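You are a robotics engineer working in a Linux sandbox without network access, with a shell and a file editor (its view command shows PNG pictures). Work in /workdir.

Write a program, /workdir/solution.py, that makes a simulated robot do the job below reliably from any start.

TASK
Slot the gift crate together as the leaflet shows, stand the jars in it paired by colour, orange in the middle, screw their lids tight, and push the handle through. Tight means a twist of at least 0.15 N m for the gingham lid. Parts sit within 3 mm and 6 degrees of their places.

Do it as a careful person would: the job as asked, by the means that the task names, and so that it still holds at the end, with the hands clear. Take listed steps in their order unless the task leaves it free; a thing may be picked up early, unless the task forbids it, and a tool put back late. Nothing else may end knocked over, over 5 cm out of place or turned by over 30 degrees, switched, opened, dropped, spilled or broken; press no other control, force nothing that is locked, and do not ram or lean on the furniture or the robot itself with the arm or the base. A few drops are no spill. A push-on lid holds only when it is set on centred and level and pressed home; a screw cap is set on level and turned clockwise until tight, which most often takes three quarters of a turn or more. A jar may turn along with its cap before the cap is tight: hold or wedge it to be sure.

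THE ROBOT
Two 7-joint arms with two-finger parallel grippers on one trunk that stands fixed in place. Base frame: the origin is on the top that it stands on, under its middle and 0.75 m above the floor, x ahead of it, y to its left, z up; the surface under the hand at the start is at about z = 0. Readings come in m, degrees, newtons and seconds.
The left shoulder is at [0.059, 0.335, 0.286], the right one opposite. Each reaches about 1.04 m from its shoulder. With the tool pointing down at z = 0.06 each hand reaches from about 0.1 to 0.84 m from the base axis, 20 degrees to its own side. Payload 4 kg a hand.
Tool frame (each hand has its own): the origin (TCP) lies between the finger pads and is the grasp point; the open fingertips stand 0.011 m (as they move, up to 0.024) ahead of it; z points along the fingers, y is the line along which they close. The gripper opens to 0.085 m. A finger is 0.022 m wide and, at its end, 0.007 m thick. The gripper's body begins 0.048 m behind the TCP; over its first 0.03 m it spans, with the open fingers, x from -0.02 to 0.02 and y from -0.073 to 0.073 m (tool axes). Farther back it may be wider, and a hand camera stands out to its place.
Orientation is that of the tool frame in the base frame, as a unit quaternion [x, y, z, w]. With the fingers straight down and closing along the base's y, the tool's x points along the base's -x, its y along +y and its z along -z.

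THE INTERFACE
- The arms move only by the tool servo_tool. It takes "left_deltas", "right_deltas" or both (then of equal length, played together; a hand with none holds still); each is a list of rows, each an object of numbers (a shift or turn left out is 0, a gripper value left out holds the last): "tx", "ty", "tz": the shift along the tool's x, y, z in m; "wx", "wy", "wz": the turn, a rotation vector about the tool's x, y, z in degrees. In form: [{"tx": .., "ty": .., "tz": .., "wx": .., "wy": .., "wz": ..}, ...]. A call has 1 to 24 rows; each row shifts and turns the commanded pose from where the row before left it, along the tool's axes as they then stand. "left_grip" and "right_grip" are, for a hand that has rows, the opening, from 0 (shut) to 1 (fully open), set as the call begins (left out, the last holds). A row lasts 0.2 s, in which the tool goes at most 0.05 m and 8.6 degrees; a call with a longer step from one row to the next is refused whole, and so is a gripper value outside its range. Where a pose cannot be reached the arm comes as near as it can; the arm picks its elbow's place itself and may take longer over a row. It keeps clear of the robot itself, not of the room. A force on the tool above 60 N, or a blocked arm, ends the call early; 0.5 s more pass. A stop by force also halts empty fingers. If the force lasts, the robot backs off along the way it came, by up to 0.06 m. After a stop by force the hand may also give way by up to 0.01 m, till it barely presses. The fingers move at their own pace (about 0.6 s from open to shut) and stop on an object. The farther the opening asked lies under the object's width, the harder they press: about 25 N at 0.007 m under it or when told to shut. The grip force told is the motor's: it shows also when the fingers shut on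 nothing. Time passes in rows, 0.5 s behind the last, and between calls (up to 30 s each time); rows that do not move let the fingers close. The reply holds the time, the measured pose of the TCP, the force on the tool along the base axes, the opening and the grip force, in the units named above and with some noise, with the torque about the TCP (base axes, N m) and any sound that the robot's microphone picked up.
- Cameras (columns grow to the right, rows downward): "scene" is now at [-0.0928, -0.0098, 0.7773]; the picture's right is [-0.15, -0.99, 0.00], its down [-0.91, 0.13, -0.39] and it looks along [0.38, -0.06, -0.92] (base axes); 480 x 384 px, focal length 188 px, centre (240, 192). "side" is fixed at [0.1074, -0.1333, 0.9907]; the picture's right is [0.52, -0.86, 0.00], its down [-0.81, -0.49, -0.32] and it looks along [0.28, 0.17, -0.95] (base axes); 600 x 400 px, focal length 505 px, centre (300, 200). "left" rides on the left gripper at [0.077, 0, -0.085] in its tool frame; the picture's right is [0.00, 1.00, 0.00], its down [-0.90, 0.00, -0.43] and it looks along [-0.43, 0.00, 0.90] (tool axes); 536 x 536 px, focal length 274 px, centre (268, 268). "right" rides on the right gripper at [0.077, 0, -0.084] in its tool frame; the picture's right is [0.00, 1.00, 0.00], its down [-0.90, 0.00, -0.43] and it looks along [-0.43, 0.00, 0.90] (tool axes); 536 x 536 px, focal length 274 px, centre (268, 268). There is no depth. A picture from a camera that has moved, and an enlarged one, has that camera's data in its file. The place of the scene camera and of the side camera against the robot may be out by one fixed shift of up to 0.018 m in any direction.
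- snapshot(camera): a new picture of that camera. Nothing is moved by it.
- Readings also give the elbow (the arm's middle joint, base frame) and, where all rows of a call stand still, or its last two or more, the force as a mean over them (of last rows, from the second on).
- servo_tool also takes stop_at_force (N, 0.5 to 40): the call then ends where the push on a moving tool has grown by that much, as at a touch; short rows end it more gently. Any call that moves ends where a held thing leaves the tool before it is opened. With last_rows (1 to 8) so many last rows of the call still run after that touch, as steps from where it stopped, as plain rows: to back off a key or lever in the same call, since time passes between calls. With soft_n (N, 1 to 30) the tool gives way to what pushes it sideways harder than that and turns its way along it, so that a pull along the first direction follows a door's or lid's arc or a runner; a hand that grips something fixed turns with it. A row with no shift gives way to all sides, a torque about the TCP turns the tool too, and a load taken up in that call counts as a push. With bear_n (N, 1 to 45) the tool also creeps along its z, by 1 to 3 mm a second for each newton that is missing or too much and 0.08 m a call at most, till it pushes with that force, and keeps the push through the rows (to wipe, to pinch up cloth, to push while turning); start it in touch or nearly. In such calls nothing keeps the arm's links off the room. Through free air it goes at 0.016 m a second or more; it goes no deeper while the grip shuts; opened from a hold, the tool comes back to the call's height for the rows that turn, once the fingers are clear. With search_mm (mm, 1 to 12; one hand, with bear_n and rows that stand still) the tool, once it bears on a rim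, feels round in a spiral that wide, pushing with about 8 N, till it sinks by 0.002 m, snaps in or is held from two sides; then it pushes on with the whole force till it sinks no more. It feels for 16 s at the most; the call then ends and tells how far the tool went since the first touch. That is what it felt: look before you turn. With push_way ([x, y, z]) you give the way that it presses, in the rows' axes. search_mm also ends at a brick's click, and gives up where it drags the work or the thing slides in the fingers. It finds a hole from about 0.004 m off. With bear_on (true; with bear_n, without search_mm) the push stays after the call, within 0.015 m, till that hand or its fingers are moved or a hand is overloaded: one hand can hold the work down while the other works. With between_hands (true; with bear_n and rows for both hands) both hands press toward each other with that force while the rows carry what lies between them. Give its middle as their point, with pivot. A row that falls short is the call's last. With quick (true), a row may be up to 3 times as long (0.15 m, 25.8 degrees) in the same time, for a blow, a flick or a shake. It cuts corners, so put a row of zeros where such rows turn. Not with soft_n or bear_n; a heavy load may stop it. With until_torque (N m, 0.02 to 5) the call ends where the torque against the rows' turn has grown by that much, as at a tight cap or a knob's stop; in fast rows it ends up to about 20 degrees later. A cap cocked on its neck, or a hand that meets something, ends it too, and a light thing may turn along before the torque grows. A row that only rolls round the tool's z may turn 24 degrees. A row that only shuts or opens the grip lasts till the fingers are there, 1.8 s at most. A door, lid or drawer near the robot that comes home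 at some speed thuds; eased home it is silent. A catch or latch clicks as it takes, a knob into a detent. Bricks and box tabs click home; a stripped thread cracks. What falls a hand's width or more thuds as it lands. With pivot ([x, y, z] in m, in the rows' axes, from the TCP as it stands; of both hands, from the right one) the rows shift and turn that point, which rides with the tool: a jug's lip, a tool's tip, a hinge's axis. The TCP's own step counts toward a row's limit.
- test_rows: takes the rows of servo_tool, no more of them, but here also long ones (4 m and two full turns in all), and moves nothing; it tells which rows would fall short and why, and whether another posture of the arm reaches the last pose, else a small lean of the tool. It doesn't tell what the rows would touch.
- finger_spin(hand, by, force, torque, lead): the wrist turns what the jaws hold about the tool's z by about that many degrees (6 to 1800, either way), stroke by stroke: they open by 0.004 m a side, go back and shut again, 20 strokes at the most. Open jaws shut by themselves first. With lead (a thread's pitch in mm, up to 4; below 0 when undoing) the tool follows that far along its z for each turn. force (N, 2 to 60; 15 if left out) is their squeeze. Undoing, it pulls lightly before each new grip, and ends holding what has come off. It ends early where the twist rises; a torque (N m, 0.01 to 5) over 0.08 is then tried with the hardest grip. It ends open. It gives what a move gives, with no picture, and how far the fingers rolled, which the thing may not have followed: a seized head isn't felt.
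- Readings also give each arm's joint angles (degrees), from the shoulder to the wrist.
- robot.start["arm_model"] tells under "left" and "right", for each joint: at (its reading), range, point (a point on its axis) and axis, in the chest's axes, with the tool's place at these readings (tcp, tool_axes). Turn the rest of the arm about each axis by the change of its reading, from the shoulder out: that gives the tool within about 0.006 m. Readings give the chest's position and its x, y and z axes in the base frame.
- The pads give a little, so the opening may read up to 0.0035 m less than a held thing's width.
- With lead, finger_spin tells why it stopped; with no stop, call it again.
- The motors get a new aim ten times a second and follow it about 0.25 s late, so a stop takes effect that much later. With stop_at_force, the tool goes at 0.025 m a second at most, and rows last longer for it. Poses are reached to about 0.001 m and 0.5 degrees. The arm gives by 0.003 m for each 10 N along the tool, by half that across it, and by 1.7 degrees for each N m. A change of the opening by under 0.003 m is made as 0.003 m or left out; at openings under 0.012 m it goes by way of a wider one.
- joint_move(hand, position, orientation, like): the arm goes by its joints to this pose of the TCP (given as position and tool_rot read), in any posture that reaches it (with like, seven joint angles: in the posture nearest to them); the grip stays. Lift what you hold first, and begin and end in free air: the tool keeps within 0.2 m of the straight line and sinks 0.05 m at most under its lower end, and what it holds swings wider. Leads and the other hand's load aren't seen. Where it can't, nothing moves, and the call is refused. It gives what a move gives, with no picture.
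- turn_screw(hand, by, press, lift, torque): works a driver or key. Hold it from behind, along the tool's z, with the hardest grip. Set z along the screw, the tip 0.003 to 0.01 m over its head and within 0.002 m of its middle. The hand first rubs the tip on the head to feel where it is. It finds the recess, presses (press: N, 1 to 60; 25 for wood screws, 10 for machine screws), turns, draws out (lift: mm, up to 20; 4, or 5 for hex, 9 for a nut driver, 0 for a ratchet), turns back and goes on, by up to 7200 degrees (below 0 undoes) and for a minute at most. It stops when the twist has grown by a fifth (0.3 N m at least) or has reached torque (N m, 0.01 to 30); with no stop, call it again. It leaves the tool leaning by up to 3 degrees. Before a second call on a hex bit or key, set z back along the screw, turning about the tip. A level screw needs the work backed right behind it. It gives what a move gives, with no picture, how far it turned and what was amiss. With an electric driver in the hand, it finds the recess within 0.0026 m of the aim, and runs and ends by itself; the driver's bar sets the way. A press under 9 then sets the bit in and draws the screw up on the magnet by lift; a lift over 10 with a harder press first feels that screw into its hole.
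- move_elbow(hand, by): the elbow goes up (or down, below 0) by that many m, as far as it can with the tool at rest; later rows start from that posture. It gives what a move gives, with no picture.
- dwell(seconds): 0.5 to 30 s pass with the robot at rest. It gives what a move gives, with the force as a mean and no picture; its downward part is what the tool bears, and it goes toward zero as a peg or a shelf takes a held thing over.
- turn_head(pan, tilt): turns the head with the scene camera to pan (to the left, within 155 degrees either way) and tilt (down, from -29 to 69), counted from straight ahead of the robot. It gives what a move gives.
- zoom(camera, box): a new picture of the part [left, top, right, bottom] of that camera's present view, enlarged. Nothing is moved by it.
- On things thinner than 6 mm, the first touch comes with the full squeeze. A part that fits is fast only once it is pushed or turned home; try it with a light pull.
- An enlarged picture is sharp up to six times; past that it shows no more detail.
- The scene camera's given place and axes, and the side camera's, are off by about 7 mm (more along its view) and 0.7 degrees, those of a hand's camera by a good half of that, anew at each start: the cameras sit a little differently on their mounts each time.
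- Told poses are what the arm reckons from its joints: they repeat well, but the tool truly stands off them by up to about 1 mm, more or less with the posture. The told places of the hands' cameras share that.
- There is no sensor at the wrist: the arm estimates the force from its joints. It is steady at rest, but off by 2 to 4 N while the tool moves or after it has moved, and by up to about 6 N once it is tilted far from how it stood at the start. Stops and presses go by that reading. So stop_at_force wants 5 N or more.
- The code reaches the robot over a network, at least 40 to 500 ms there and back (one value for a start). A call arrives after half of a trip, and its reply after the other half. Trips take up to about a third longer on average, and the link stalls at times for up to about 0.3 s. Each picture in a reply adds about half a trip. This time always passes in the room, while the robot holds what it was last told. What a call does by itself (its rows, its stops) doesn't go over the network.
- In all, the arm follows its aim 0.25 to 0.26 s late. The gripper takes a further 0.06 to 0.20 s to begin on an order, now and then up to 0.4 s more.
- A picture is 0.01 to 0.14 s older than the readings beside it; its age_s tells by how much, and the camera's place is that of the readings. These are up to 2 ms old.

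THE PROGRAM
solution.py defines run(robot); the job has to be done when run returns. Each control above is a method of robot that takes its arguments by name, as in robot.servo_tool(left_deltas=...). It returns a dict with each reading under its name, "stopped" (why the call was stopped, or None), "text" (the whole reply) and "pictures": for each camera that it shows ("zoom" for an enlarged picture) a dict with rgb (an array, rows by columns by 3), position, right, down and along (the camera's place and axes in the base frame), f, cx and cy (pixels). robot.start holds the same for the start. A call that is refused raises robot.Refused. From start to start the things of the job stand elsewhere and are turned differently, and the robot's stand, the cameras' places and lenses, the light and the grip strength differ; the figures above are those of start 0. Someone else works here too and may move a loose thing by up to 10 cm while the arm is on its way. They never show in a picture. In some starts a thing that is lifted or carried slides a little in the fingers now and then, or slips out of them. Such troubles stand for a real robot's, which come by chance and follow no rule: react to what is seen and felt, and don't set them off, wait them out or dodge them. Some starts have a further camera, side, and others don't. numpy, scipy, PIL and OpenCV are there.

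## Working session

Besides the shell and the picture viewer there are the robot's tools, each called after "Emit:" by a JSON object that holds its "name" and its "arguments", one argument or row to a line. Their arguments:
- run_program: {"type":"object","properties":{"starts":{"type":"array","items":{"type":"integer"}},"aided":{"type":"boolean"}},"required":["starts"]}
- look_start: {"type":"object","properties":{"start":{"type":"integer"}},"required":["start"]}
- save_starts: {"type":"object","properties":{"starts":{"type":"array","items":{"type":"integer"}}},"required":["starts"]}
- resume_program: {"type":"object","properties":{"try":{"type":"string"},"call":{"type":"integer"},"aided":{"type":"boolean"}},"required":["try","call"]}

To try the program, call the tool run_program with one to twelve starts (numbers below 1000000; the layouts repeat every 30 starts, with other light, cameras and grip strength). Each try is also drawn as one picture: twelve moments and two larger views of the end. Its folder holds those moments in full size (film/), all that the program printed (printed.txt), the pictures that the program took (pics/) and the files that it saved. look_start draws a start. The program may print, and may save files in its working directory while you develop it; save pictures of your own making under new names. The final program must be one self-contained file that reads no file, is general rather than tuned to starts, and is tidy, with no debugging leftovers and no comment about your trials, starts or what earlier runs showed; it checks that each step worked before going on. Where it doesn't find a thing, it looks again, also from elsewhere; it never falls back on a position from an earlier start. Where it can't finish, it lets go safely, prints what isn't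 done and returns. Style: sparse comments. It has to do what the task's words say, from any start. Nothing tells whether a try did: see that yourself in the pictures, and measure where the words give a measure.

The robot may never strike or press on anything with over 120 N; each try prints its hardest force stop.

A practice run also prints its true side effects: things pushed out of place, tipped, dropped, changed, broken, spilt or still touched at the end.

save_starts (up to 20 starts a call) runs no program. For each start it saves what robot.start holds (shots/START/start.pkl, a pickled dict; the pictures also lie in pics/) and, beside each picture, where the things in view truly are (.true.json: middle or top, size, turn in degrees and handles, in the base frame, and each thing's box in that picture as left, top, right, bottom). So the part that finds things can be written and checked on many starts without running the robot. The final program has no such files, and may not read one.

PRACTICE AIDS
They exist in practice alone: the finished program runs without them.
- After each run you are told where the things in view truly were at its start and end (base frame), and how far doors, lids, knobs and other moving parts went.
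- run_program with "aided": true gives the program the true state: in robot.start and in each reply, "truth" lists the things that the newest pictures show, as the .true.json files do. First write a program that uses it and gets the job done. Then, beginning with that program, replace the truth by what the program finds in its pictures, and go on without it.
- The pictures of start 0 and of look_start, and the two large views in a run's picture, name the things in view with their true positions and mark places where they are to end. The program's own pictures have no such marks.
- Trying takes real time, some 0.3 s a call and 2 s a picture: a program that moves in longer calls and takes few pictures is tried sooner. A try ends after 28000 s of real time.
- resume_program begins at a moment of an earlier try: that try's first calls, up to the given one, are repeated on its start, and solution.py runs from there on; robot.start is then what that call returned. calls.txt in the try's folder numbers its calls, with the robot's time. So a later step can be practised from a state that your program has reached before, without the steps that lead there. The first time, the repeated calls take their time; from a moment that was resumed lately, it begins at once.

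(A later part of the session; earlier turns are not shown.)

```bash
cd /workdir; cat src/d_arm.py src/e_plan.py
```

```text
# ---------------------------------------------------------------- arms

class Arm:
    """One arm with its camera. A stance is the tool's x, y, z and its yaw (unwrapped), pitch and roll."""

    def __init__(self, robot, name):
        self.robot, self.name = robot, name
        self.side = 1 if name == 'left' else -1
        self.shoulder = np.array([0.059, 0.335 * self.side, 0.286])
        self.park = np.array([0.42, 0.42 * self.side, 0.33, 110 * self.side, 0, 0])
        self.mount, self.other, self.looks = Mount(), None, 0
        self.held = self.grasp = self.in_hand = None
        self.read(robot.start)
        wrist = robot.start[name + '_joint angles'][6]
        self.stance = self.measured(heading(self.tool[:3, 3] - self.shoulder) + self.side * (160 - wrist))
        self.camera = inverse(self.tool) @ camera_pose(robot.start['pictures'][name])

    def read(self, reply):
        self.opening = reply[self.name + '_opening']
        self.stands_at(pose(reply[self.name + '_position'], Rotation.from_quat(reply[self.name + '_tool_rot']).as_matrix()))

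    def stands_at(self, tool):
        self.tool = tool
        if self.held:
            self.held.T = tool @ self.in_hand

    def measured(self, yaw):
        return np.r_[self.tool[:3, 3], angles_of(self.tool[:3, :3], yaw)]

    def holds(self):
        return self.held is not None and abs(self.opening - self.grasp.width) < 4 * MM

    def yaw_room(self, stance):
        """Degrees left to the nearer end of the wrist's range."""
        return 155 - abs(self.side * (stance[3] - heading(stance[:3] - self.shoulder)) - 160)

    def reaches(self, stance, margin=0.02):
        wrist = stance[:3] - 0.31 * facing(*stance[3:])[:, 2] - self.shoulder
        return self.yaw_room(stance) >= 0 and np.hypot(*wrist[:2]) > 0.18 + margin and 0.233 + margin < np.linalg.norm(wrist) < 0.7

    def stance_for(self, T):
        return np.r_[T[:3, 3], angles_of(T[:3, :3], heading(T[:3, 3] - self.shoulder) + self.side * 160)]

    def aim(self, target, distance, yaw, pitch=0.0, high=15.0):
        """The stance that shows the target so many degrees above the picture's middle."""
        camera = pose(R=facing(yaw, pitch)) @ self.camera
        ray = camera[:3, :3] @ rot('x', high)[:, 2]
        return self.stance_for(pose(target - ray * distance - camera[:3, 3], facing(yaw, pitch)))

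    def arc(self, start, goal):
        """Stances from start to goal on a curve round the shoulder, a row apart."""
        a, b = ([np.hypot(*(s[:2] - self.shoulder[:2])), heading(s[:3] - self.shoulder), *s[2:]] for s in (start, goal))
        count = max(np.linalg.norm(goal[:3] - start[:3]) / 0.03, np.abs(goal[3:] - start[3:]).sum() / 8)
        return [np.r_[self.shoulder[:2] + s[0] * rot('z', s[1])[:2, 0], s[2:]] for s in np.linspace(a, b, int(count) + 2)[1:]]

    def rows(self, goals, step, turn):
        path = [self.stance]
        for goal in goals:
            change = goal - path[-1]
            count = int(np.ceil(max(np.linalg.norm(change[:3]) / step, np.abs(change[3:]).sum() / turn, 1)))
            path += list(np.linspace(path[-1], goal, count + 1)[1:])
        steps = [inverse(frame_of(a)) @ frame_of(b) for a, b in zip(path, path[1:])]
        return path, [dict(zip(('tx', 'ty', 'tz', 'wx', 'wy', 'wz'), map(float, [*T[:3, 3], *np.degrees(spin_of(T[:3, :3]))])))
                      for T in steps]

    def can_follow(self, goals):
        try:
            reply = self.robot.test_rows(**{self.name + '_deltas': self.rows(goals, 0.15, 30)[1]})
        except self.robot.Refused:
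            return False
        trace('test', self.name, reply['text'][:300]) if 'fall short' in reply['text'] else 0  # dbg
        return 'fall short' not in reply['text']

    def attempt(self, *goals, opening=None, step=0.04, turn=8.4, **options):
        """Go through the stances in straight lines; a repeated stance is a pause. Returns why it ended early, or None."""
        path, rows = self.rows(goals or [self.stance], step, turn)
        if opening is not None:
            options[self.name + '_grip'] = float(np.clip(opening / 0.085, 0, 1))
        for first in range(0, len(rows), 24):
            reply = self.robot.servo_tool(**{self.name + '_deltas': rows[first:first + 24]}, **options)
            self.read(reply)
            why = reply['stopped'] or ('out of reach' if 'out of reach' in reply['text'] else None)
            heard(reply, why)  # dbg
            if why:
                part = path[first:first + 25]
                line = np.vstack([np.linspace(a, b, 20) for a, b in zip(part, part[1:])])
                nearest = min(line, key=lambda stance: np.hypot(*np.multiply(apart(frame_of(stance), self.tool), (1, MM))))
                self.stance = nearest if "row's line" in why else self.measured(nearest[3])
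                return why
        self.stance = path[-1]
        drift(self, path, options)  # dbg
        if not close_to(frame_of(self.stance), self.tool, 4.5 * MM, 2) and not self.held:
            trace('off', self.name, apart(frame_of(self.stance), self.tool))  # dbg
            self.stance = self.measured(self.stance[3])
        return None

    def move(self, *goals, **options):
        why = self.attempt(*goals, **options)
        if why:
            raise Trouble(f'the {self.name} arm was stopped: {why}')
        if self.held and not self.holds():
            raise Trouble(f'the {self.held.model.name} slipped out')

    def feel(self, *goals, force=7.0):
        """Go slowly till something is touched; True if so."""
        why = self.attempt(*goals, goals[-1], step=0.005, turn=3, stop_at_force=force)
        if self.held and not self.holds():
            raise Trouble(f'the {self.held.model.name} slipped out')
        return why is not None

    def backed(self, distance, stance=None):
        """A stance drawn back along the fingers."""
        stance = self.stance if stance is None else stance
        return stance - np.r_[facing(*stance[3:])[:, 2] * distance, 0, 0, 0]

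    def shut(self):
        self.move(self.stance, self.stance, opening=0)

    def let_go(self, opening):
        self.held = None
        self.move(self.stance, self.stance, opening=opening)

    def look(self, free=True):
        """Take a picture. Its camera pose also tells where the tool stands, and in free air where it was sent."""
        reply = self.robot.snapshot(camera=self.name)
        picture = reply['pictures'][self.name]
        if free:
            self.looks += 1
            change = inverse(self.tool @ self.camera) @ camera_pose(picture)
            self.camera = self.camera @ pose(change[:3, 3] / self.looks, spin(spin_of(change[:3, :3]) / self.looks))
        self.stands_at(camera_pose(picture) @ inverse(self.camera))
        if free:
            self.stance = (self.stance + self.measured(self.stance[3])) / 2
        view = View(picture, self.mount, self.tool, self.opening, [(hand(self.other.opening), self.other.tool)])
        looked(self, view, reply)  # dbg
        return view


# ---------------------------------------------------------------- grasps

class Grasp:
    """The tool's pose G in a thing's frame, the width held, and the opening to come in with."""

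    def __init__(self, G, width, play, cost):
        self.G, self.width, self.cost = G, width, cost
        self.entry, self.release = width + play, max(width + min(play, 6 * MM), 0.016)


def pinches(point, closing, approach, width, play, cost, leans=(0,)):
    """Grasps whose fingertips reach a point; when they lean, their leading corner does. Sizes in mm."""
    for lean in leans:
        z = spin(np.multiply(closing, np.radians(lean))) @ approach
        for y in (np.array(closing), np.negative(closing)):
            x = np.cross(y, z)
            origin = np.multiply(point, MM) - z * tip_reach(width * MM) - x * 0.011 * np.sign(round(x @ approach, 6))
            yield Grasp(pose(origin, np.c_[x, y, z]), width * MM, play * MM, cost + (lean / 20) ** 2)


def plate_grasps(plate):
    half, top = plate.length / 2 / MM, plate.height / 2 / MM
    depth = min(26, 2 * top - 16)
    for x in np.arange(-(half // 7) + 2, half // 7 - 1) * 7:
        for way in (1, -1):
            pad = np.array([(x + a, 0, way * (top - b)) for a in range(-10, 11, 2) for b in np.linspace(1, depth, 7)]) * MM
            cover = np.mean(plate.distance(pad) < 0)
            if cover > 0.55:
                cost = (x / 30) ** 2 + 6 * (1 - cover)
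                yield from pinches((x, 0, way * (top - depth)), (0, 1, 0), (0, 0, -way), 8, 14, cost, (0, -12, 12, -24, 24))
                yield from pinches((x, 0, way * (top - depth)), (0, 1, 0), (0, 0, -way), 8, 8, cost + 4)
            if top < 35 and abs(x) < 50:
                for play, cost in ((12, 0), (6, 3)):
                    yield from pinches((x, -2.3 * way, 0), (0, 0, 1), (0, -way, 0), 2 * top, play, cost + (x / 40) ** 2, (0, -20, 20))
    for way in (1, -1):
        if plate is END:
            yield from pinches((0, -2.3 * way, 48), (1, 0, 0), (0, -way, 0), 33.5, 12, 4, (0, -20, 20))
        for x, z, width in {SHORT: [(27.75, -1, 46.5), (-27.75, -1, 46.5)],
                            LONG: [(55.75, 1, 46.5), (-55.75, 1, 46.5), (0, 1, 47)]}.get(plate, ()):
            yield from pinches((x, -0.8 * way, z * 8.7), (1, 0, 0), (0, -way, 0), width, 2.6, 12, (35 * way * z,))


@lru_cache(None)
def grasps(model):
    if isinstance(model, Plate):
        return list(plate_grasps(model))
    found = []
    if model is HANDLE:
        for end in (-1, 1):
            for depth, cost in ((9, 0), (4.3, 2)):
                found += pinches((-depth, 0, end * 90.5), (0, 1, 0), (-1, 0, 0), 12, 14, cost)
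        return found
    for closing in ring(1, 0, 24)[:12]:
        for play, cost in ((14, 0), (7, 3)):
            depth, width = (16.5, 36) if model is JAR else (0.5, 42)
            found += pinches((0, 0, depth), closing, (0, 0, -1), width, play, cost)
            found += pinches((0, 0, depth - 1.5), closing, (0, 0, -1), width, play, cost + 6, (-9, 9))
    return found


class Planner:
    """Chooses arms and grasps for taking a thing and bringing it to one of its goal poses."""

    def __init__(self, room, thing, goals, views=(), failures=(), before=None):
        self.room, self.thing, self.goals, self.views, self.failures = room, thing, goals, views, failures
        self.obstacles = room.fixtures + [other for other in room.things if other is not thing]
        self.before, self.known = before, {}

    def effort(self, arm, tool):
        if tool[2, 2] > -0.5:
            return np.inf
        stance = arm.stance_for(tool)
        if not arm.reaches(stance, 0):
            return np.inf
        failed = sum(20 for who, where in self.failures if who is arm and close_to(where, tool, 0.012, 25))
        return ((angle_between(tool[:3, 2], -UP) / 14) ** 2 + 4 * max(0, 1 - arm.yaw_room(stance) / 30)
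                + 15 * max(0, -arm.side * stance[1]) + 8 * (not arm.reaches(stance, 0.01)) + failed)

    def crowding(self, tool, *openings):
        key = (*(tool[:3].ravel() * 3000).round(), *openings)
            self.known[key] = 0.0
            for other in self.obstacles:
                room = min(gap(hand(opening), tool, other.model, other.T, 8 * MM) for opening in openings)
                self.known[key] += (4 - room / (2 * MM)) ** 2 if room > 0.3 * MM else np.inf
                if np.isinf(self.known[key]):
                    break

    def taking(self, arm, grasp, exact):
        tool = self.thing.T @ grasp.G
        cost = grasp.cost + self.effort(arm, tool)
        if self.before:
            cost += 6 * (arm is not self.before[0]) + 2 * (not close_to(tool, self.before[1], 1, 9))
        if exact and cost < np.inf:
            tips = box((-0.012, 0, 0.012), np.outer((-1, 1), grasp.entry / 2 + np.array([0, 0.004, 0.009])).ravel(),
                       [tip_reach(grasp.width) - 0.003])
            cost += self.crowding(tool, grasp.entry, grasp.width) + 40 * self.room.unswept(apply(tool, tips), self.views)
        return cost

    def placing(self, arm, grasp, exact, G=None):
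        """The cost of the best goal for this grasp, and that goal."""
        best = np.inf, None
        for goal in self.goals:
            tool = goal @ (grasp.G if G is None else G)
            cost = self.effort(arm, tool)
            if exact and cost < best[0]:
                cost += self.crowding(tool, grasp.release)
            if cost < best[0]:
                best = cost, goal
        return best

    def direct(self, arms):
        def cost(option, exact):
            taking = self.taking(*option, exact)
            return taking + self.placing(*option, exact)[0] if taking < np.inf else taking
        return cheapest([(arm, grasp) for arm in arms for grasp in grasps(self.thing.model)], cost)

    def partner(self, arm, grasp, G):
        """The best grasp for the other hand to take over with, while this one holds the thing at G."""
        def cost(second, exact):
            spread = angle_between(G[:3, 2], second.G[:3, 2])
            if not 65 < spread < 135:
                return np.inf
            total = second.cost + (self.placing(arm.other, second, exact)[0] if second.G[2, 2] < -0.9 else np.inf)
            if exact and total < np.inf:
                room = gap(hand(grasp.entry), G, hand(second.entry), second.G, 0.02)
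                total += (10 - room / (2 * MM)) ** 2 / 4 if room > 7 * MM else np.inf
            return total
        return cheapest(grasps(self.thing.model), cost)

    def choose(self, arms):
        """An arm and a grasp to take the thing with; a change of hands is allowed for where it has to be."""
        def cost(option, exact):
            taking = self.taking(*option, exact)
            return taking + self.partner(*option, option[1].G)[0] if exact and taking < np.inf else taking

        total, option = self.direct(arms)
        if option is None:
            total, option = cheapest([(arm, grasp) for arm in arms for grasp in grasps(self.thing.model)], cost, 25)
        trace('plan', self.thing.model.name, total, option and (option[0].name, option[0].stance_for(self.thing.T @ option[1].G), option[1].entry))  # dbg
        if option is None:
            raise Trouble(f'the {self.thing.model.name} is out of the fingers\' reach')
        return option


def cheapest(options, cost, most=200):
    """The option of least exact cost. The rough cost is never more than the exact one."""
    best, tested = (np.inf, None), 0
    for rough, option in sorted(((cost(option, False), option) for option in options), key=lambda entry: entry[0]):
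        if rough >= best[0] or tested >= most:
            break
        exact = cost(option, True)
        tested += exact < np.inf
        if exact < best[0]:
            best = exact, option
    return best
```

```bash
cd /workdir; cat src/f_job.py; cat src/z_debug.py
```

```text
# ---------------------------------------------------------------- the job

class Step:
    """A part's seat in the crate's frame and the way there: offsets x, y, z in mm and a yaw. The first is for looking."""

    def __init__(self, name, model, place, yaw=0, via=(), jam=None):
        self.name, self.model, self.via, self.jam = name, model, np.array(via, float), jam
        self.seat = pose(np.multiply(place, MM), rot('z', yaw))
        self.thing = None


def leaflet_steps():
    cells = [(x, y, jam) for y, jam in ((56, 'cherry'), (0, 'apricot'), (-56, 'grape')) for x in (28, -28)]
    return [*(Step('end', END, (0, y, 73), 0, [(0, 0, 28, 0)]) for y in (-84, 84)),
            *(Step('side', SIDE, (x, 0, 40), 90, [(0, 0, 50, 0)]) for x in (-56, 56)),
            Step('long divider', LONG, (0, 0, 36), 90, [(0, 0, 52, 35), (0, 0, 42, 22), (0, 0, 6, 20), (0, 0, 6, 0)]),
            *(Step('short divider', SHORT, (0, y, 36), 0, [(0, 0, 50, 0)]) for y in (-28, 28)),
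            *(Step(jam + ' jar', JAR, (x, y, 47), 0, [(0, -y / 5, 64, 0), (0, 0, 58, 0)], jam) for x, y, jam in cells),
            *(Step(f'lid on a {jam} jar', LID, (x, y, 73.5), 0, [(0, -y / 5, 35, 0), (0, 0, 14, 0)]) for x, y, jam in cells),
            Step('handle', HANDLE, (0, 0, 121))]


class Job:
    def __init__(self, robot):
        self.arms = left, right = Arm(robot, 'left'), Arm(robot, 'right')
        left.other, right.other = right, left
        self.steps, self.room, self.failures, self.last_seen = leaflet_steps(), None, [], None

    def work(self):
        if not restore(self):  # dbg
            self.get_bearings()  # dedent
        for step in self.steps:
            if step.thing: continue  # dbg
            checkpoint(self, step)  # dbg
            self.carry_out(step)
        checkpoint(self, None)  # dbg
        self.inspect()

    # Moving about

    def clearance(self, arm, stance, opening=None, but=()):
        tool = frame_of(stance)
        moving = [(hand(arm.opening if opening is None else opening), tool)]
        moving += [(arm.held.model, tool @ arm.in_hand)] if arm.held and arm.held not in but else []
        around = self.room.others(arm.held, *but) + [(thing.model, thing.T) for thing in self.room.fixtures]
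        around.append((hand(arm.other.opening), arm.other.tool))
        return min(gap(*one, *other, 0.02) for one in moving for other in around)

    def travel(self, arm, goal, opening=None):
        """Go to a stance, as high up as it takes to pass everything."""
        start, widest = arm.stance, max(arm.opening, opening or 0)
        path = arm.arc(start, goal)
        if self.room:
            need = max(0.9 * min(self.clearance(arm, stance, widest) for stance in (start, goal)), 6 * MM)
            for height in np.arange(max(start[2], goal[2]), 0.42, 0.025):
                if all(self.clearance(arm, stance, widest) > need for stance in path):
                    break
                up, over = (np.r_[stance[:2], height, stance[3:]] for stance in (start, goal))
                path = [up, up, *arm.arc(up, over), over, goal]
        arm.move(*path, goal, goal, opening=opening)

    def park(self, arm):
        if np.abs(arm.stance[:3] - arm.park[:3]).max() > 0.01:
            self.travel(arm, arm.park)

    def hover(self, arm, goal, opening):
        """The nearest free stance from which the hand can go straight to the goal."""
        stances = [arm.backed(distance, goal) for distance in np.arange(0.06, 0.2, 0.015)]
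        return next((stance for stance in stances if self.clearance(arm, stance, opening) > 0.012), stances[-1])

    def vantage(self, arm, target, yaws, distance=0.2, pitch=0):
        for lean, extra in ((0, 0), (0, 0.04), (20, 0), (0, 0.08), (-15, 0.04), (20, 0.08), (0, 0.14), (35, 0.08)):
            for yaw in yaws:
                stance = arm.aim(target, distance + extra, yaw, pitch + lean)
                if arm.reaches(stance) and (not self.room or self.clearance(arm, stance) > 0.018):
                    return stance
        return None

    def view_of(self, arm, target, yaws, distance=0.2, pitch=0):
        stance = self.vantage(arm, target, yaws, distance, pitch)
        if stance is None:
            raise Trouble('no place to look from')
        self.travel(arm, stance)
        return arm.look()

    # Looking round

    def get_bearings(self):
        for arm in self.arms:
            self.travel(arm, arm.park, 0.085)
        views, base = [], self.spot_base()
        for arm in self.arms:
            self.park(arm.other)
            own = []
            for turn in (0, 35):
                for yaw, pitch, distance in ((10, 0, 0.27), (90, 0, 0.27), (170, 15, 0.3), (170, -15, 0.28), (250, 0, 0.27)):
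                    own.append(self.view_of(arm, base[:3, 3], [arm.side * (yaw - turn)], distance, pitch))
                found, score = calibrate(own, base)
                trace('calibrated', arm.name, score, found[:3, 3], arm.mount.error[:3, 3])  # dbg
                if score > 0.7:
                    break
                base = self.spot_base(arm)
            else:
                raise Trouble(f'the {arm.name} camera could not be calibrated')
            base = found
            views += own + self.scan(arm, base[:3, 3], 0)
        self.room = Room(views, base)
        self.take_stock(views)

    def spot_base(self, arm=None):
        arm = arm or self.arms[0]
        for x, y, yaw in ((0.32, 0, 90), (0.32, 0, 180), (0.42, 0.1, 10), (0.3, -0.1, 140)):
            view = self.view_of(arm, np.array([x, y, MAT]), [arm.side * yaw], 0.34)
            base, score = find_base(view, (x, y), (0.25, 0.25))
            if score > 0.65:
                return base
        raise Trouble('the crate\'s base is not to be seen')

    def scan(self, arm, middle, turn):
        """Pictures of this arm's half of the table."""
        sights = ((0.19, 0.08, 200, 0), (0.16, 0.25, 180, 10), (-0.04, 0.27, 180, -5), (0.08, 0.27, 90, 10), (0.02, 0.3, 20, -10))
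        views = []
        for x, y, yaw, pitch in sights:
            stance = arm.aim(np.array([middle[0] + x, middle[1] + y * arm.side, MAT]), 0.34, (yaw + turn) * arm.side, pitch)
            stance[0] = max(stance[0], arm.shoulder[0] + np.sqrt(max(0.27 ** 2 - (stance[1] - arm.shoulder[1]) ** 2, 0)))
            if arm.reaches(stance):
                self.travel(arm, stance, 0.085)
                views.append(arm.look())
        return views

    def take_stock(self, views):
        for model in (END, SIDE, HANDLE, LONG, SHORT, JAR, LID):
            missing = sum(step.model is model for step in self.steps) - sum(thing.model is model for thing in self.room.things)
            if missing:
                self.room.things += self.room.search(model, views, missing)
        trace('stock', [(t.model.name, t.jam, t.place.round(3), round(t.score, 2)) for t in self.room.things if t.seat is None])  # dbg

    def look_about(self, place, turn):
        """Pictures of a place from several sides."""
        arm = self.arms[int(place[1] < 0)]
        self.park(arm.other)
        target = np.r_[place[:2], MAT]
        stances = [self.vantage(arm, target, [arm.side * (yaw + turn)], 0.28) for yaw in (30, 120, 210)]
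        views = []
        for stance in (stance for stance in stances if stance is not None):
            self.travel(arm, stance, 0.085)
            views.append(arm.look())
        return views

    def find(self, step):
        """The loose things that suit a step; looks for them if none is known."""
        for turn in (None, 0, 45, -45):
            loose = [thing for thing in self.room.things if thing.model is step.model and thing.jam == step.jam and thing.seat is None]
            if loose:
                return loose
            if turn is None:
                views = [] if self.last_seen is None else self.look_about(self.last_seen, 0)
            else:
                views = self.look_about(self.room.frame[:3, 3], turn)
                for arm in self.arms:
                    self.park(arm.other)
                    views += self.scan(arm, self.room.frame[:3, 3], turn)
            if views:
                self.take_stock(views)
        raise Trouble(f'no {step.name} is to be found')

    def find_crate(self, view):
        if not self.room.track_crate([view]):
            raise Trouble('the crate is not where it was')

    # Taking

    def goals(self, step):
        if step.model is HANDLE:
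            return [self.room.frame @ step.seat @ pose([0, -way * 0.011, 0], rot('z', -90 * way) @ rot('y', -90)) @ pose(R=turn)
                    for way in (1, -1) for turn in (np.eye(3), rot('x', 180))]
        return [self.room.frame @ step.seat @ pose(R=turn) for turn in step.model.turns]

    def plan(self, step, thing, views=(), before=None):
        for _ in range(6):
            arm, grasp = Planner(self.room, thing, self.goals(step), views, self.failures, before).choose(self.arms)
            self.park(arm.other)
            goal = arm.stance_for(thing.T @ grasp.G)
            hover = self.hover(arm, goal, grasp.entry)
            if arm.can_follow([np.r_[hover[:2], max(hover[2], arm.stance[2]), hover[3:]], hover, goal]):
                return arm, grasp, hover
            self.failures.append((arm, frame_of(goal)))
        raise Trouble(f'the {step.name} is out of reach')

    def fetch(self, step):
        """Take a part for this step, looking at it closely first."""
        thing = min(self.find(step), key=lambda thing: thing.score < 0.62)
        self.last_seen = thing.place.copy()
        arm, grasp, hover = self.plan(step, thing)
        views = []
        for _ in range(7):
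            if not views or views[-1].mount is not arm.mount:
                views = [self.view_of(arm, thing.place, hover[3] + np.array([70, -70, 110, -110, 35, -35, 0]))]
            elif len(views) > 1 and close_to(frame_of(hover), frame_of(arm.stance), 0.02, 16):
                break
            else:
                self.travel(arm, hover, grasp.entry)
                views.append(arm.look())
            before = thing.T
            if not self.room.track(thing, views[-3:]):
                raise Trouble(f'the {step.name} is not where it was')
            compare('seen', thing)  # dbg
            if not close_to(before, thing.T, 0.012, 180):
                views = views[-1:]
            self.check_neighbours(thing, views)
            arm, grasp, hover = self.plan(step, thing, views, (arm, frame_of(hover)))
        else:
            raise Trouble(f'the {step.name} was not seen well enough')
        self.travel(arm, hover, grasp.entry)
        self.grip(arm, thing, grasp)
        arm.move(arm.backed(0.03), step=0.01)
        arm.move(self.hover(arm, arm.backed(-0.03), grasp.width))
        return arm

    def check_neighbours(self, thing, views):
        for other in list(self.room.things):
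            if other.seat is None and other is not thing and np.linalg.norm(other.place - thing.place) < 0.16:
                if views[-1].sees(apply(other.T, other.model.corners), self.room.others(other)).mean() > 0.85 and len(views) == 1:
                    if not self.room.track(other, views):
                        trace('lost neighbour', other.model.name, other.place)  # dbg

    def grip(self, arm, thing, grasp):
        """Come in along the fingers and shut them on the thing."""
        goal, start = arm.stance_for(thing.T @ grasp.G), arm.stance
        blocked = arm.feel(goal) and np.linalg.norm(arm.tool[:3, 3] - goal[:3]) > 1.5 * MM
        if not blocked:
            in_hand = inverse(grasp.G)
            in_hand[[0, 2], 3] = (inverse(arm.tool) @ thing.T)[[0, 2], 3]
            arm.shut()
            trace('grip', thing.model.name, arm.opening, grasp.width)  # dbg
            if -3.5 * MM < arm.opening - grasp.width < 2 * MM:
                arm.held, arm.grasp, arm.in_hand = thing, grasp, in_hand
                return
            arm.let_go(grasp.entry)
        self.failures.append((arm, frame_of(goal)))
        arm.move(start, step=0.015)
        raise Trouble(f'the {thing.model.name} was not gripped')

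    def check_grip(self, arm, view):
        """See how the thing sits in the fingers now."""
        thing = arm.held
        compare('held before', thing)  # dbg
        free, axes = (3, 0.7, 2, 0.4, 5, 6 if thing.model in (JAR, LID) else 0.4), view.tool[:3, :3]
        if thing.model is LID:
            T, score = fit_checks(thing.T, [view], free, axes=axes, turns=[0])
        else:
            T, score = best_fit(thing.model, thing.T, [view], free, axes=axes, enough=0.6)
        if score > 0.45 and not (thing.model is JAR and close_to(T, thing.T, 2.8 * MM, 5)):
            arm.in_hand, thing.T = inverse(view.tool) @ T, T
        compare('held %.2f' % score, thing)  # dbg

    def hand_over(self, giver, planner):
        thing, taker, first = giver.held, giver.other, inverse(giver.in_hand)
        second = planner.partner(giver, giver.grasp, first)[1]
        if second is None:
            raise Trouble(f'the {thing.model.name} can not be brought upright')
        middle, across = unit(first[:3, 2] + second.G[:3, 2]), unit(first[:3, 2] - second.G[:3, 2]) * giver.side
        R = np.array([np.cross(across, middle), -across, -middle])
        T = pose([0.42, 0, 0.24] - R @ (first[:3, 3] + second.G[:3, 3]) / 2, R)
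        self.travel(giver, giver.stance_for(T @ first))
        self.check_grip(giver, giver.look())
        views = []
        for distance in (0.1, 0.06):
            stance = taker.backed(distance, taker.stance_for(thing.T @ second.G))
            if not views:
                stance = taker.aim(thing.place, 0.19, stance[3] - 25 * taker.side)
                stance = stance if self.clearance(taker, stance) > 0.015 else taker.backed(0.06, stance)
            self.travel(taker, stance, second.entry)
            views.append(taker.look())
            seen = self.room.measure(thing.model, thing.T, views, [thing], 0.72)
            compare('offered %.2f' % seen.score, seen)  # dbg
            if seen.score > 0.5:
                giver.in_hand, thing.T = inverse(giver.tool) @ seen.T, seen.T
        taker.move(taker.backed(0.055, taker.stance_for(thing.T @ second.G)))
        self.grip(taker, thing, second)
        giver.let_go(giver.grasp.release)
        giver.move(giver.backed(0.08), step=0.015)
        self.park(giver)
        return taker

    # Putting in

    def carry_out(self, step):
        self.failures = []
        for _ in range(7):
            try:
                arm = next((arm for arm in self.arms if arm.held), None) or self.fetch(step)
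                if step.model is HANDLE:
                    return self.thread_handle(arm, step)
                if step.model is LID:
                    return self.fit_lid(arm, step)
                return self.fit_part(arm, step)
            except Trouble as trouble:
                print(f'{step.name}: {trouble}')
                trace('TROUBLE', trouble)  # dbg
                self.regroup()
< truncated lines 304-336 >
...seat):
            raise Trouble(f'the {step.name} is not in its place')
        return arm

    def lower(self, arm, seat, via, force):
        """Bring the held thing over its seat, look, and set it in; where it catches, look again and try beside."""
        def stance(offset):
            return arm.stance_for(self.room.frame @ shifted(seat, offset[:3] * MM, rot('z', offset[3])) @ inverse(arm.in_hand))

        def look():
            arm.move(arm.stance)
            view = arm.look()
            self.check_grip(arm, view)
            self.find_crate(view)

        for rise in (40, 0):
            self.travel(arm, stance(via[0] + [0, 0, rise, 0]))
            look()
        for x, y in ((0, 0), (0, 0), (1.5, 0), (-1.5, 0), (0, 1.5), (0, -1.5)):
            path = [stance(offset + [x, y, 0, 0]) for offset in via]
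            arm.move(path[0], path[0], step=0.01)
            arm.feel(*path[1:], stance(np.array([x, y, -2.5, 0])), force=force)
            short = arm.held.place[2] - (self.room.frame @ seat)[2, 3]
            trace('lowered', x, y, short); compare('lowered', arm.held)  # dbg
            if short < 4 * MM:
                return
            arm.move(*[s for s in path[::-1] if s[2] > arm.stance[2]], step=0.01)
            look()
        raise Trouble(f'the {arm.held.model.name} catches')

    def sits_in(self, arm, thing, seat):
        """Measure a part that was let go, from a second side if the first leaves doubt."""
        arm.move(arm.stance)
        views = [arm.look()]
        while True:
            self.find_crate(views[-1])
            seen = self.room.measure_lid(thing, views) if thing.model is LID else self.room.measure(thing.model, thing.T, views, [thing], 0.6)
            compare('placed %.2f' % seen.score, seen)  # dbg
            goal = self.room.frame @ seat
            trace('placed', (seen.place - goal[:3, 3]) * 1000, apart(seen.T, goal))  # dbg
            if seen.score > 0.45 and close_to(seen.T, goal, *{JAR: (3.5 * MM, 10), LID: (4.5 * MM, 12)}.get(thing.model, (2.8 * MM, 3))):
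                thing.T = seen.T
                return True
            if len(views) == 3:
                thing.T = seen.T
                return False
            views.append(self.view_of(arm, thing.place, arm.stance[3] + np.array([70, -70, 140, -140])))

    # Lids

    def stroke_range(self, arm, place, but):
        """The yaws between which the open hand can sweep round a lid, with the tool at this place."""
        yaws = heading(place - arm.shoulder) + arm.side * 160 + np.arange(-150, 151, 3)
        free = [self.clearance(arm, np.r_[place, yaw, 0, 0], LID_RELEASE, but) > 0.5 * MM for yaw in yaws]
        spans = np.flatnonzero(np.diff(np.r_[0, free, 0])).reshape(-1, 2)
        trace('spans', [(yaws[a].round(), yaws[b - 1].round()) for a, b in spans])  # dbg
        if not len(spans) or np.ptp(spans, axis=1).max() < 11:
            raise Trouble('no room to turn the lid')
        first, last = max(spans, key=lambda span: min(span[1] - span[0], 25) - abs(span.mean() - 50) / 100)
        middle, half = (yaws[first] + yaws[last - 1]) / 2, min((yaws[last - 1] - yaws[first]) / 2 - 2, 25)
        return middle - half, middle + half

    def fit_lid(self, arm, step):
        lid = arm.held
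        jar = min((s.thing for s in self.steps if s.model is JAR), key=lambda jar: np.linalg.norm(jar.seat[:2, 3] - step.seat[:2, 3]))
        step.seat[:2, 3] = jar.seat[:2, 3]
        arm = self.set_in(arm, step, force=5.5)
        place = lid.place.copy()
        place[2] = (self.room.frame @ step.seat)[2, 3] + 0.5 * MM + tip_reach(LID_WIDTH)
        low, high = self.stroke_range(arm, place - LEAD / 2 * UP, [lid, jar])
        self.travel(arm, np.r_[place + 0.03 * UP, high, 0, 0], LID_WIDTH + 0.009)
        if arm.feel(np.r_[place, high, 0, 0]) and arm.tool[2, 3] > place[2] + 1 * MM:
            raise Trouble('the fingers do not get round the lid')
        self.screw(arm, lid, low, high)
        arm.move(self.hover(arm, arm.stance, arm.opening), step=0.02)
        arm.move(arm.stance)
        view = arm.look()
        self.find_crate(view)
        seen = self.room.measure_lid(lid, [view])
        compare('screwed %.2f' % seen.score, seen); compare('jar', jar)  # dbg
        lid.T = seen.T
        lid.seat = inverse(self.room.frame) @ lid.T
        step.thing = lid

    def screw(self, arm, lid, low, high):
        """Turn the lid stroke by stroke till the jar is wedged and the fingers slip round it, then ease the jar back."""
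        start, turned = arm.stance[:3], 0.0

        def stance(yaw, angle):
            return np.r_[start - UP * LEAD * min(angle, 210) / 360, yaw, 0, 0]

        def checks():
            angle = weave(arm.look(free=False), pose(lid.place), self.room.nearby(LID, lid.T, [lid]))
            if angle is None or not -3.5 * MM < arm.opening - LID_WIDTH < 2 * MM:
                raise Trouble('the lid is not between the fingers')
            return angle

        arm.shut()
        before, span = checks(), high - low
        for _ in range(20):
            arm.move(*[stance(low, turned + span)] * 3, turn=5)
            now = checks()
            went = span / 2 + wrap(before - now - span / 2, 90)
            before, turned = now, turned + went
            lid.T = shifted(lid.T, -UP * LEAD * went / 360, rot('z', -went))
            trace('stroke', span, went, turned, arm.opening); compare('stroke', lid)  # dbg
            if went < 8:
                break
            arm.let_go(LID_RELEASE)
            arm.move(*[stance(high, turned)] * 2)
            arm.shut()
        else:
            raise Trouble('the lid does not get tight')
        arm.move(*[arm.stance + [0, 0, 0, 25, 0, 0]] * 2, turn=5)
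        lid.T = shifted(lid.T, 0, rot('z', 25))
        arm.let_go(LID_RELEASE)

    # Handle

    def sight_tip(self, arm, end, tip):
        """Have the free hand look at the handle beside this end, and note how it lies in the fingers."""
        handle, views = arm.held, []
        hole = apply(end.T, END.hole)
        for yaw in (0, 180):
            view = self.view_of(arm.other, hole, [heading(self.room.frame[:3, 0]) + yaw], 0.2, -20)
            T, score = best_fit(END, end.T, [view], (3, 3, 3, 2, 0.5, 0.5), self.room.others(end), end.T[:3, :3], 0.7)
            trace('end', score, (apply(T, END.hole) - hole) * 1000)  # dbg
            view.told, view.tool = (shifted(P, hole - apply(T, END.hole)) for P in (view.told, view.tool))
            views.append(view)
        T, score = best_fit(HANDLE, handle.T, views, (2, 2, 3, 1.6, 1.6, 0), self.room.others(handle), handle.T[:3, :3], 0.7)
        trace('tip', score, (apply(T, tip) - apply(handle.T, tip)) * 1000); compare('handle', Thing(HANDLE, T))  # dbg
        if score < 0.4:
            raise Trouble('the handle is not to be seen')
        return T

    def thread_handle(self, arm, step):
        handle = arm.held
        goal = Planner(self.room, handle, self.goals(step)).placing(arm, arm.grasp, True, inverse(arm.in_hand))[1]
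        if goal is None:
            raise Trouble('no room to push the handle in')
        seat = inverse(self.room.frame) @ goal
        tip = np.array([0, 0, -np.sign(arm.grasp.G[2, 3]) * HANDLE.height / 2])
        way = unit(seat[:3, :3] @ tip)
        near, far = sorted((s.thing for s in self.steps if s.model is END), key=lambda end: end.seat[:3, 3] @ way)

        def stance(short, rise=0.0):
            return arm.stance_for(self.room.frame @ shifted(seat, UP * rise - way * short) @ inverse(arm.in_hand))

        def advance(distance):
            along = unit(handle.T[:3, :3] @ tip)
            if arm.feel(arm.stance + np.r_[along * distance, 0, 0, 0], force=6):
                arm.move(arm.stance - np.r_[along * 0.012, 0, 0, 0], step=0.01)
                raise Trouble('the handle catches')
            compare('advanced', handle)  # dbg

        self.travel(arm, stance(0.2, 0.05))
        view = arm.look()
        self.check_grip(arm, view)
        self.travel(arm, stance(0.188))
        for _ in range(3):
            T = self.sight_tip(arm, near, tip)
            error = np.linalg.norm(apply(T, tip) - apply(handle.T, tip))
            arm.in_hand = inverse(arm.tool) @ T
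            arm.move(*[stance(0.185)] * 3, step=0.01)
            if error < 1 * MM:
                break
        advance(0.03)
        advance(0.138)
        for _ in range(3):
            T = self.sight_tip(arm, far, tip)
            arm.in_hand = inverse(arm.tool) @ T
            pivot, hole = apply(near.T, END.hole), apply(far.T, END.hole)
            turn = np.cross(unit(apply(T, tip) - pivot), unit(hole - pivot))
            swung = pose(pivot, spin(turn)) @ pose(-pivot) @ frame_of(arm.stance)
            arm.move(*[arm.stance_for(swung)] * 3, step=0.005)
            if np.linalg.norm(turn) * 0.16 < 0.8 * MM:
                break
        advance((apply(self.room.frame @ seat, tip) - apply(handle.T, tip)) @ self.room.frame[:3, :3] @ way)
        self.park(arm.other)
        grasp, along = arm.grasp, np.r_[unit(handle.T[:3, :3] @ tip), 0, 0, 0]
        arm.let_go(grasp.entry)
        arm.move(*[arm.stance - along * 0.011] * 2, step=0.01)
        arm.shut()
        arm.feel(arm.stance + along * 0.011, force=8)
        arm.let_go(grasp.entry)
        arm.move(arm.stance - along * 0.02, step=0.01)
        arm.move(arm.backed(0.08))
        handle.seat = shifted(seat, way * 0.011)
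        handle.T = self.room.frame @ handle.seat
        step.thing = handle

    # The end

    def inspect(self):
        views = self.look_about(self.room.frame[:3, 3], 0)
        self.room.track_crate(views)
        for step in self.steps:
            seen = self.room.measure(step.model, step.thing.T, views, [step.thing])
            compare('final %.2f' % seen.score, seen)  # dbg

    def withdraw(self):
        """Put down what is held and take both hands away."""
        for arm in self.arms:
            self.park(arm)


def run(robot):
    job = Job(robot)
    try:
        job.work()
    except (Trouble, robot.Refused) as trouble:
        print('Stopped:', trouble)
    job.withdraw()
    left = [step.name for step in job.steps if step.thing is None]
    print('Not done: ' + ', '.join(left) if left else 'The crate is packed.')
    finish(job)  # dbg


import builtins, time, pickle, os
np.set_printoptions(precision=4, suppress=True, linewidth=200)
STATE = dict(calls=0, truth=[], t=0, looks=[], t0=time.time(), job=None)
MODELS = {m.name: m for m in (BASE, END, SIDE, LONG, SHORT, JAR, LID, HANDLE)}
def fmt(a):
    if isinstance(a, (float, np.floating)): return '%.4g' % a
    if isinstance(a, np.ndarray) and a.shape == (4, 4): return '%s y%.2f' % ((a[:3, 3] * 1000).round(1), heading(a[:3, 0]))
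    if isinstance(a, (tuple, list)): return '(' + ' '.join(map(fmt, a)) + ')'
    return str(a)
def trace(*a):
    with open('log.txt', 'a') as f: builtins.print('%d %.0f' % (STATE['calls'], STATE['t']), *map(fmt, a), file=f)
def heard(reply, why):
    sounds = [l for l in reply['text'].split('\n') if 'sound' in l or 'heard' in l or 'microphone' in l]
    if sounds or why: trace('  ..', (why or '')[:160], sounds or '')
def drift(arm, path, options):
    with open('drift.txt', 'a') as f: builtins.print(STATE['calls'], arm.name[0], 'H' if arm.held else '-', len(path) - 1, '%.0f' % (1000 * np.linalg.norm(path[0][:3] - path[-1][:3])), list(options), ((arm.measured(arm.stance[3]) - arm.stance) * [1e3, 1e3, 1e3, 1, 1, 1]).round(1), file=f)
def looked(arm, view, reply):
    drift(arm, [arm.stance], {'look': 1})
    STATE['looks'].append(dict(call=STATE['calls'], arm=arm.name, tool=view.tool, opening=view.opening, other=(arm.other.opening, arm.other.tool),
        held=arm.held and (arm.held.model.name, arm.in_hand), truth=reply.get('truth'), things=dump(STATE['job'].room) if STATE['job'].room else None))
def dump(room):
    return dict(frame=room.frame, things=[(t.model.name, t.T, t.score, t.jam, t.seat) for t in room.things])
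def compare(tag, thing):
    c = [t for t in STATE['truth'] if thing.model.name in t['name']]
    if not c: return trace(tag, thing.model.name, thing.T, 'tilt %.1f' % angle_between(thing.T[:3, 2], UP))
    t = min(c, key=lambda t: np.linalg.norm(t['centre'] - thing.place))
    if np.linalg.norm(t['centre'] - thing.place) > 0.03: return trace(tag, thing.model.name, thing.T, 'tilt %.1f' % angle_between(thing.T[:3, 2], UP))
    trace(tag, thing.model.name, 'err', ((thing.place - t['centre']) * 1000).round(1), 'true', np.array(t['centre']), 'yaw %.1f/%s' % (heading(thing.T[:3, 0]), t['yaw']), 'tilt %.1f/%s' % (angle_between(thing.T[:3, 2], UP), t.get('tilt')))
def save(job):
    pickle.dump(dict(looks=STATE['looks'], mounts={a.name: (a.mount.error, a.mount.gain) for a in job.arms}), open('looks.pkl', 'wb'))
def checkpoint(job, step):
    r = job.room; k = job.steps.index(step) if step else len(job.steps)
    trace('=== step', k, step and step.name, 'real %.0f' % (time.time() - STATE['t0']))
    pickle.dump(dict(calls=STATE['calls'], room=dump(r), done=[s.thing and r.things.index(s.thing) for s in job.steps],
        rest={n: getattr(r, n) for n in ('centre', 'half', 'tray', 'tray_half')}, fixtures=[(f.model.pieces, f.T) for f in r.fixtures],
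        arms=[(a.stance, a.mount.error, a.mount.gain, a.camera) for a in job.arms]), open('state%d.pkl' % k, 'wb'))
    save(job)
def restore(job):
    STATE['job'] = job
    if not RESUME: return False
    d = pickle.load(open(RESUME, 'rb')); STATE['calls'] = d['calls']
    r = job.room = Room.__new__(Room); r.__dict__.update(d['rest']); r.frame = d['room']['frame']; r.things = []
    r.fixtures = [Thing(Solid(p), T) for p, T in d['fixtures']]; r.leaflet = r.fixtures[2] if len(r.fixtures) > 2 else None
    for name, T, score, jam, seat in d['room']['things']:
        t = Thing(MODELS[name], T, score); t.jam, t.seat = jam, seat; r.things.append(t)
    for s, k in zip(job.steps, d['done']): s.thing = k and r.things[k]
    for a, (stance, error, gain, camera) in zip(job.arms, d['arms']):
        a.stance, a.mount.error, a.mount.gain, a.camera, a.looks = stance, error, gain, camera, 1 if '016' in RESUME else 15
    return True
def finish(job):
    save(job); trace('=== end real %.0f' % (time.time() - STATE['t0']))
class Spy:
    def __init__(self, robot):
        self.robot, self.start, self.Refused = robot, dict(robot.start), robot.Refused
        if RESUME: self.start['pictures'] = pickle.load(open('/workdir/shots/0/start.pkl', 'rb'))['pictures']
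    def __getattr__(self, name):
        def call(**k):
            STATE['calls'] += 1
            reply = getattr(self.robot, name)(**k)
            STATE['truth'] = reply.get('truth') or STATE['truth']; STATE['t'] = reply.get('time_s', STATE['t'])
            return reply
        return call
plain_run = run
def run(robot):
    try:
        plain_run(Spy(robot))
    except Exception:
        import traceback; trace(traceback.format_exc()); save(STATE['job']); raise
```

```bash
cd /workdir; sed -n 292,342p src/f_job.py; cat tools/build.py; cat tools/off.py; cat tools/ed.py; tail -30 runs/019_start4/log.txt; tail -40 runs/018_start4/log.txt
```

```text
        for _ in range(7):
            try:
                arm = next((arm for arm in self.arms if arm.held), None) or self.fetch(step)
                if step.model is HANDLE:
                    return self.thread_handle(arm, step)
                if step.model is LID:
                    return self.fit_lid(arm, step)
                return self.fit_part(arm, step)
            except Trouble as trouble:
                print(f'{step.name}: {trouble}')
                trace('TROUBLE', trouble)  # dbg
                self.regroup()
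        raise Trouble(f'the {step.name} would not go in')

    def regroup(self):
        """After a mishap: draw both hands up, and forget a thing that has left the fingers."""
        for arm in self.arms:
            if arm.held and not arm.holds():
                self.last_seen = arm.held.place.copy()
                self.room.things.remove(arm.held)
                arm.held = None
            if arm.stance[2] < 0.25:
                arm.attempt(arm.backed(0.05), step=0.015)
                arm.attempt(np.r_[arm.stance[:2], max(arm.stance[2], 0.25), arm.stance[3:]], step=0.025)

    def fit_part(self, arm, step):
        thing = arm.held
        self.set_in(arm, step)
        thing.seat = inverse(self.room.frame) @ thing.T if step.model is JAR else step.seat
        step.thing = thing

    def set_in(self, arm, step, force=8.0):
        """Put the held thing in its seat, let go and check it. Returns the arm that did it."""
        thing = arm.held
        planner = Planner(self.room, thing, self.goals(step))
        if planner.placing(arm, arm.grasp, True, inverse(arm.in_hand))[1] is None:
            arm = self.hand_over(arm, planner)
        goal = planner.placing(arm, arm.grasp, True, inverse(arm.in_hand))[1]
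        if goal is None:
            raise Trouble(f'no room for the hand at the {step.name}\'s seat')
        seat = inverse(self.room.frame) @ goal
        self.lower(arm, seat, step.via, force)
        arm.let_go(arm.grasp.release)
        arm.move(self.hover(arm, arm.stance, arm.opening), step=0.02)
        if not self.sits_in(arm, thing, seat):
            raise Trouble(f'the {step.name} is not in its place')
        return arm

    def lower(self, arm, seat, via, force):
        """Bring the held thing over its seat, look, and set it in; where it catches, look again and try beside."""
        def stance(offset):
"""build.py dev [resume state file] | final"""
import sys, glob, re
text=''.join(open(f).read() for f in sorted(glob.glob('/workdir/src/[a-y]_*.py')))
if sys.argv[1]=='dev':
    text+=open('/workdir/src/z_debug.py').read()+'RESUME = %r\n'%(('/workdir/'+sys.argv[2]) if len(sys.argv)>2 else None)
else:
    lines=[l for l in text.split('\n') if not l.endswith('# dbg')]
    text='\n'.join(l[4:-len('  # dedent')] if l.endswith('# dedent') else l for l in lines)
compile(text,'solution.py','exec')
open('/workdir/solution.py','w').write(text); print(len(text.split('\n')),'lines')
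import sys,time; sys.path.insert(0,'tools'); sys.path.insert(0,'.')
import solution as S, det, dev, pickle, numpy as np
from solution import *
from dev import draw, draw_solid, mont, load, truth
S.trace=lambda *a: print(*map(S.fmt,a))
for name in ('View','Mount'): setattr(dev,name,getattr(S,name))
for n in ('find_base','calibrate','Room'): setattr(det,n,getattr(S,n))
class Rb: pass
def survey_job(s):
    views,room=det.setup(f'runs/012_start{s}')
    rb=Rb(); rb.start=pickle.load(open(f'shots/{s%30}/start.pkl','rb'))
    job=Job(rb); job.room=room
    for a in job.arms: a.stance=a.park; a.tool=frame_of(a.park)
    return job,views
def replay(run):
    d=pickle.load(open(run+'/looks.pkl','rb')); mounts={}
    for n,(e,g) in d['mounts'].items(): mounts[n]=S.Mount(); mounts[n].error,mounts[n].gain=e,g
    import glob; out=[]
    files={n:sorted(f for f in glob.glob(f'{run}/pics/*_{n}.png') if not f.endswith(f'/000_{n}.png')) for n in mounts}
    for n in files: files[n].sort(key=lambda f:int(f.split('/')[-1].split('_')[0]))
    for n in files:
        k=sum(l['arm']==n for l in d['looks']); files[n]=files[n][len(files[n])-k:] if 'end real' in open(run+'/log.txt').read() else files[n]
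    for l in d['looks']:
        f=files[l['arm']].pop(0)
        v=S.View(load(f),mounts[l['arm']],l['tool'],l['opening'],[(hand(l['other'][0]),l['other'][1])]); v.info=l; v.file=f; v.call=l['call']; out.append(v)
    return out
def sub(f,a,b,n=1):
    f='/workdir/src/'+f
    s=open(f).read(); assert s.count(a)>=1,(f,a); assert n==0 or s.count(a)==1,('many',f,a); open(f,'w').write(s.replace(a,b))
471 878 TROUBLE the lid on a cherry jar is not in its place
473 881 plan lid 15.81 (left [  0.3736   0.0514   0.0934 104.8717 -15.1757  10.8942] 0.056)
475 887 test left left hand would fall short: row 3, 4, 5, 6 (row 3: joint 1 at its end (1 is at the shoulder); short by 0.06 m and 3.0 degrees; another posture of the arm reaches the last pose)
475 887 plan lid 17.43 (right [  0.3736   0.0514   0.0934 -75.1283  15.1757 -10.8942] 0.056)
478 894 TROUBLE the lid on a cherry jar is not where it was
480 898 plan lid 28.71 (right [   0.283    -0.3355    0.0374 -120.0127   -9.        0.    ] 0.056)
483 904 seen lid [ 286.3 -329.7   14.5] y0.11 tilt 0.0
483 904 plan lid 10.93 (right [   0.2826   -0.336     0.0374 -119.8895   -9.       -0.    ] 0.056)
486 908 seen lid [ 286.4 -329.6   14.5] y0.29 tilt 0.0
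486 908 plan lid 10.93 (right [   0.2828   -0.336     0.0374 -119.7106   -9.       -0.    ] 0.056)
490 917 grip lid 0.042 0.042
495 926 held before lid [369.2  45.3 148.6] y45.32 tilt 0.3
495 926 held 0.85 lid [368.7  46.2 147.8] y45.36 tilt 0.6
495 926 crate 0.8839 [340.8  -0.4   0.3] y0.33
498 930 held before lid [369.2  44.5 108.2] y45.38 tilt 0.6
498 930 held 0.83 lid [369.2  44.4 108.1] y45.38 tilt 0.7
498 930 crate 0.8012 [340.8   0.2   0.1] y0.34
500 934 lowered 0 0 -0.002553
500 934 lowered lid [368.6  57.   70.8] y45.36 tilt 0.2
504 938 crate 0.8399 [340.8  -0.2   0.4] y0.31
504 938 placed 0.27 lid [369.5  56.5  71.3] y46.38 tilt 1.3
504 938 placed [ 0.8243  0.3899 -2.3009] (0.002475 1.957)
506 942 crate 0.8316 [341.   -0.5   0.4] y0.39
506 942 placed 0.40 lid [368.1  55.5  69.5] y45.73 tilt 10.6
506 942 placed [-0.5831  0.1553 -4.4886] (0.004529 10.68)
508 946 crate 0.8928 [340.7  -0.2   0.6] y0.36
508 946 placed 0.40 lid [369.   55.1  67.4] y46.22 tilt 12.3
508 946 placed [ 0.4108 -0.9292 -6.5089] (0.006588 12.62)
508 946 TROUBLE the lid on a cherry jar is not in its place
511 954 === end real 275
685 1151 held 0.37 lid err [-56.2  -7.   39.2] true [0.37  0.053 0.071] yaw -29.4/-148.0 tilt 0.5/0
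685 1151 crate 0.7638 [342.4  -0.7   0.9] y0.53
687 1155   .. stopped in row 3 (right hand): the force on the tool changed by as much as was asked; the commanded pose now lies on the row's line, as far along as the tool go 
687 1155 lowered 0 0 0.03183
687 1155 lowered lid err [-56.5  -6.6  34.8] true [0.37  0.053 0.071] yaw -29.5/-148.0 tilt 0.4/0
690 1157 held before lid err [-56.7  -8.4  37.6] true [0.37  0.053 0.071] yaw -29.5/-148.0 tilt 0.4/0
690 1157 held 0.30 lid err [-56.7  -8.4  37.6] true [0.37  0.053 0.071] yaw -29.5/-148.0 tilt 0.4/0
690 1157 crate 0.7194 [342.3  -0.5   0.5] y0.68
692 1161   .. stopped in row 3 (right hand): the force on the tool changed by as much as was asked; the commanded pose now lies on the row's line, as far along as the tool go 
692 1161 lowered 0 0 0.03187
692 1161 lowered lid err [-56.1  -6.6  34.5] true [0.37  0.053 0.071] yaw -29.5/-148.0 tilt 0.3/0
695 1163 held before lid err [-56.4  -8.6  37.9] true [0.37  0.053 0.071] yaw -29.4/-148.0 tilt 0.4/0
695 1163 held 0.29 lid err [-56.4  -8.6  37.9] true [0.37  0.053 0.071] yaw -29.4/-148.0 tilt 0.4/0
695 1163 crate 0.7112 [342.4  -0.6   0.6] y0.67
697 1167   .. stopped in row 4 (right hand): the force on the tool changed by as much as was asked; the commanded pose now lies on the row's line, as far along as the tool go 
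697 1167 lowered 1.5 0 0.03058
697 1167 lowered lid err [-54.   -5.1  33.2] true [0.37  0.053 0.071] yaw -29.5/-148.0 tilt 0.3/0
700 1169 held before lid err [-54.4  -7.4  37.4] true [0.37  0.053 0.071] yaw -29.4/-148.0 tilt 0.4/0
700 1169 held 0.29 lid err [-54.4  -7.4  37.4] true [0.37  0.053 0.071] yaw -29.4/-148.0 tilt 0.4/0
700 1169 crate 0.7453 [342.3  -0.6   0.7] y0.75
702 1172   .. stopped in row 3 (right hand): the force on the tool changed by as much as was asked; the commanded pose now lies on the row's line, as far along as the tool go 
702 1172 lowered -1.5 0 0.03206
702 1172 lowered lid err [-57.4  -6.5  34.8] true [0.37  0.053 0.071] yaw -29.5/-148.0 tilt 0.4/0
705 1174 held before lid err [-58.4  -8.4  37.5] true [0.37  0.053 0.071] yaw -29.4/-148.0 tilt 0.4/0
705 1174 held 0.27 lid err [-58.4  -8.4  37.5] true [0.37  0.053 0.071] yaw -29.4/-148.0 tilt 0.4/0
705 1174 crate 0.7745 [342.3  -0.7   0.7] y0.65
707 1178   .. stopped in row 3 (right hand): the force on the tool changed by as much as was asked; the commanded pose now lies on the row's line, as far along as the tool go 
707 1178 lowered 0 1.5 0.03097
707 1178 lowered lid err [-55.5  -3.9  33.7] true [0.37  0.053 0.071] yaw -29.3/-148.0 tilt 0.4/0
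710 1180 held before lid err [-56.8  -6.2  37.4] true [0.37  0.053 0.071] yaw -29.4/-148.0 tilt 0.4/0
710 1180 held 0.29 lid err [-56.8  -6.2  37.4] true [0.37  0.053 0.071] yaw -29.4/-148.0 tilt 0.4/0
710 1180 crate 0.772 [342.2  -0.6   0.7] y0.79
712 1184   .. stopped in row 3 (right hand): the force on the tool changed by as much as was asked; the commanded pose now lies on the row's line, as far along as the tool go 
712 1184 lowered 0 -1.5 0.03147
712 1184 lowered lid err [-55.7  -6.1  34.2] true [0.37  0.053 0.071] yaw -29.1/-148.0 tilt 0.6/0
715 1186 held before lid err [-56.6  -9.5  37.5] true [0.37  0.053 0.071] yaw -29.1/-148.0 tilt 0.6/0
715 1186 held 0.28 lid err [-56.6  -9.5  37.5] true [0.37  0.053 0.071] yaw -29.1/-148.0 tilt 0.6/0
715 1186 crate 0.7201 [342.3  -0.6   0.6] y0.67
715 1186 TROUBLE the lid catches
718 1195 === end real 670
```

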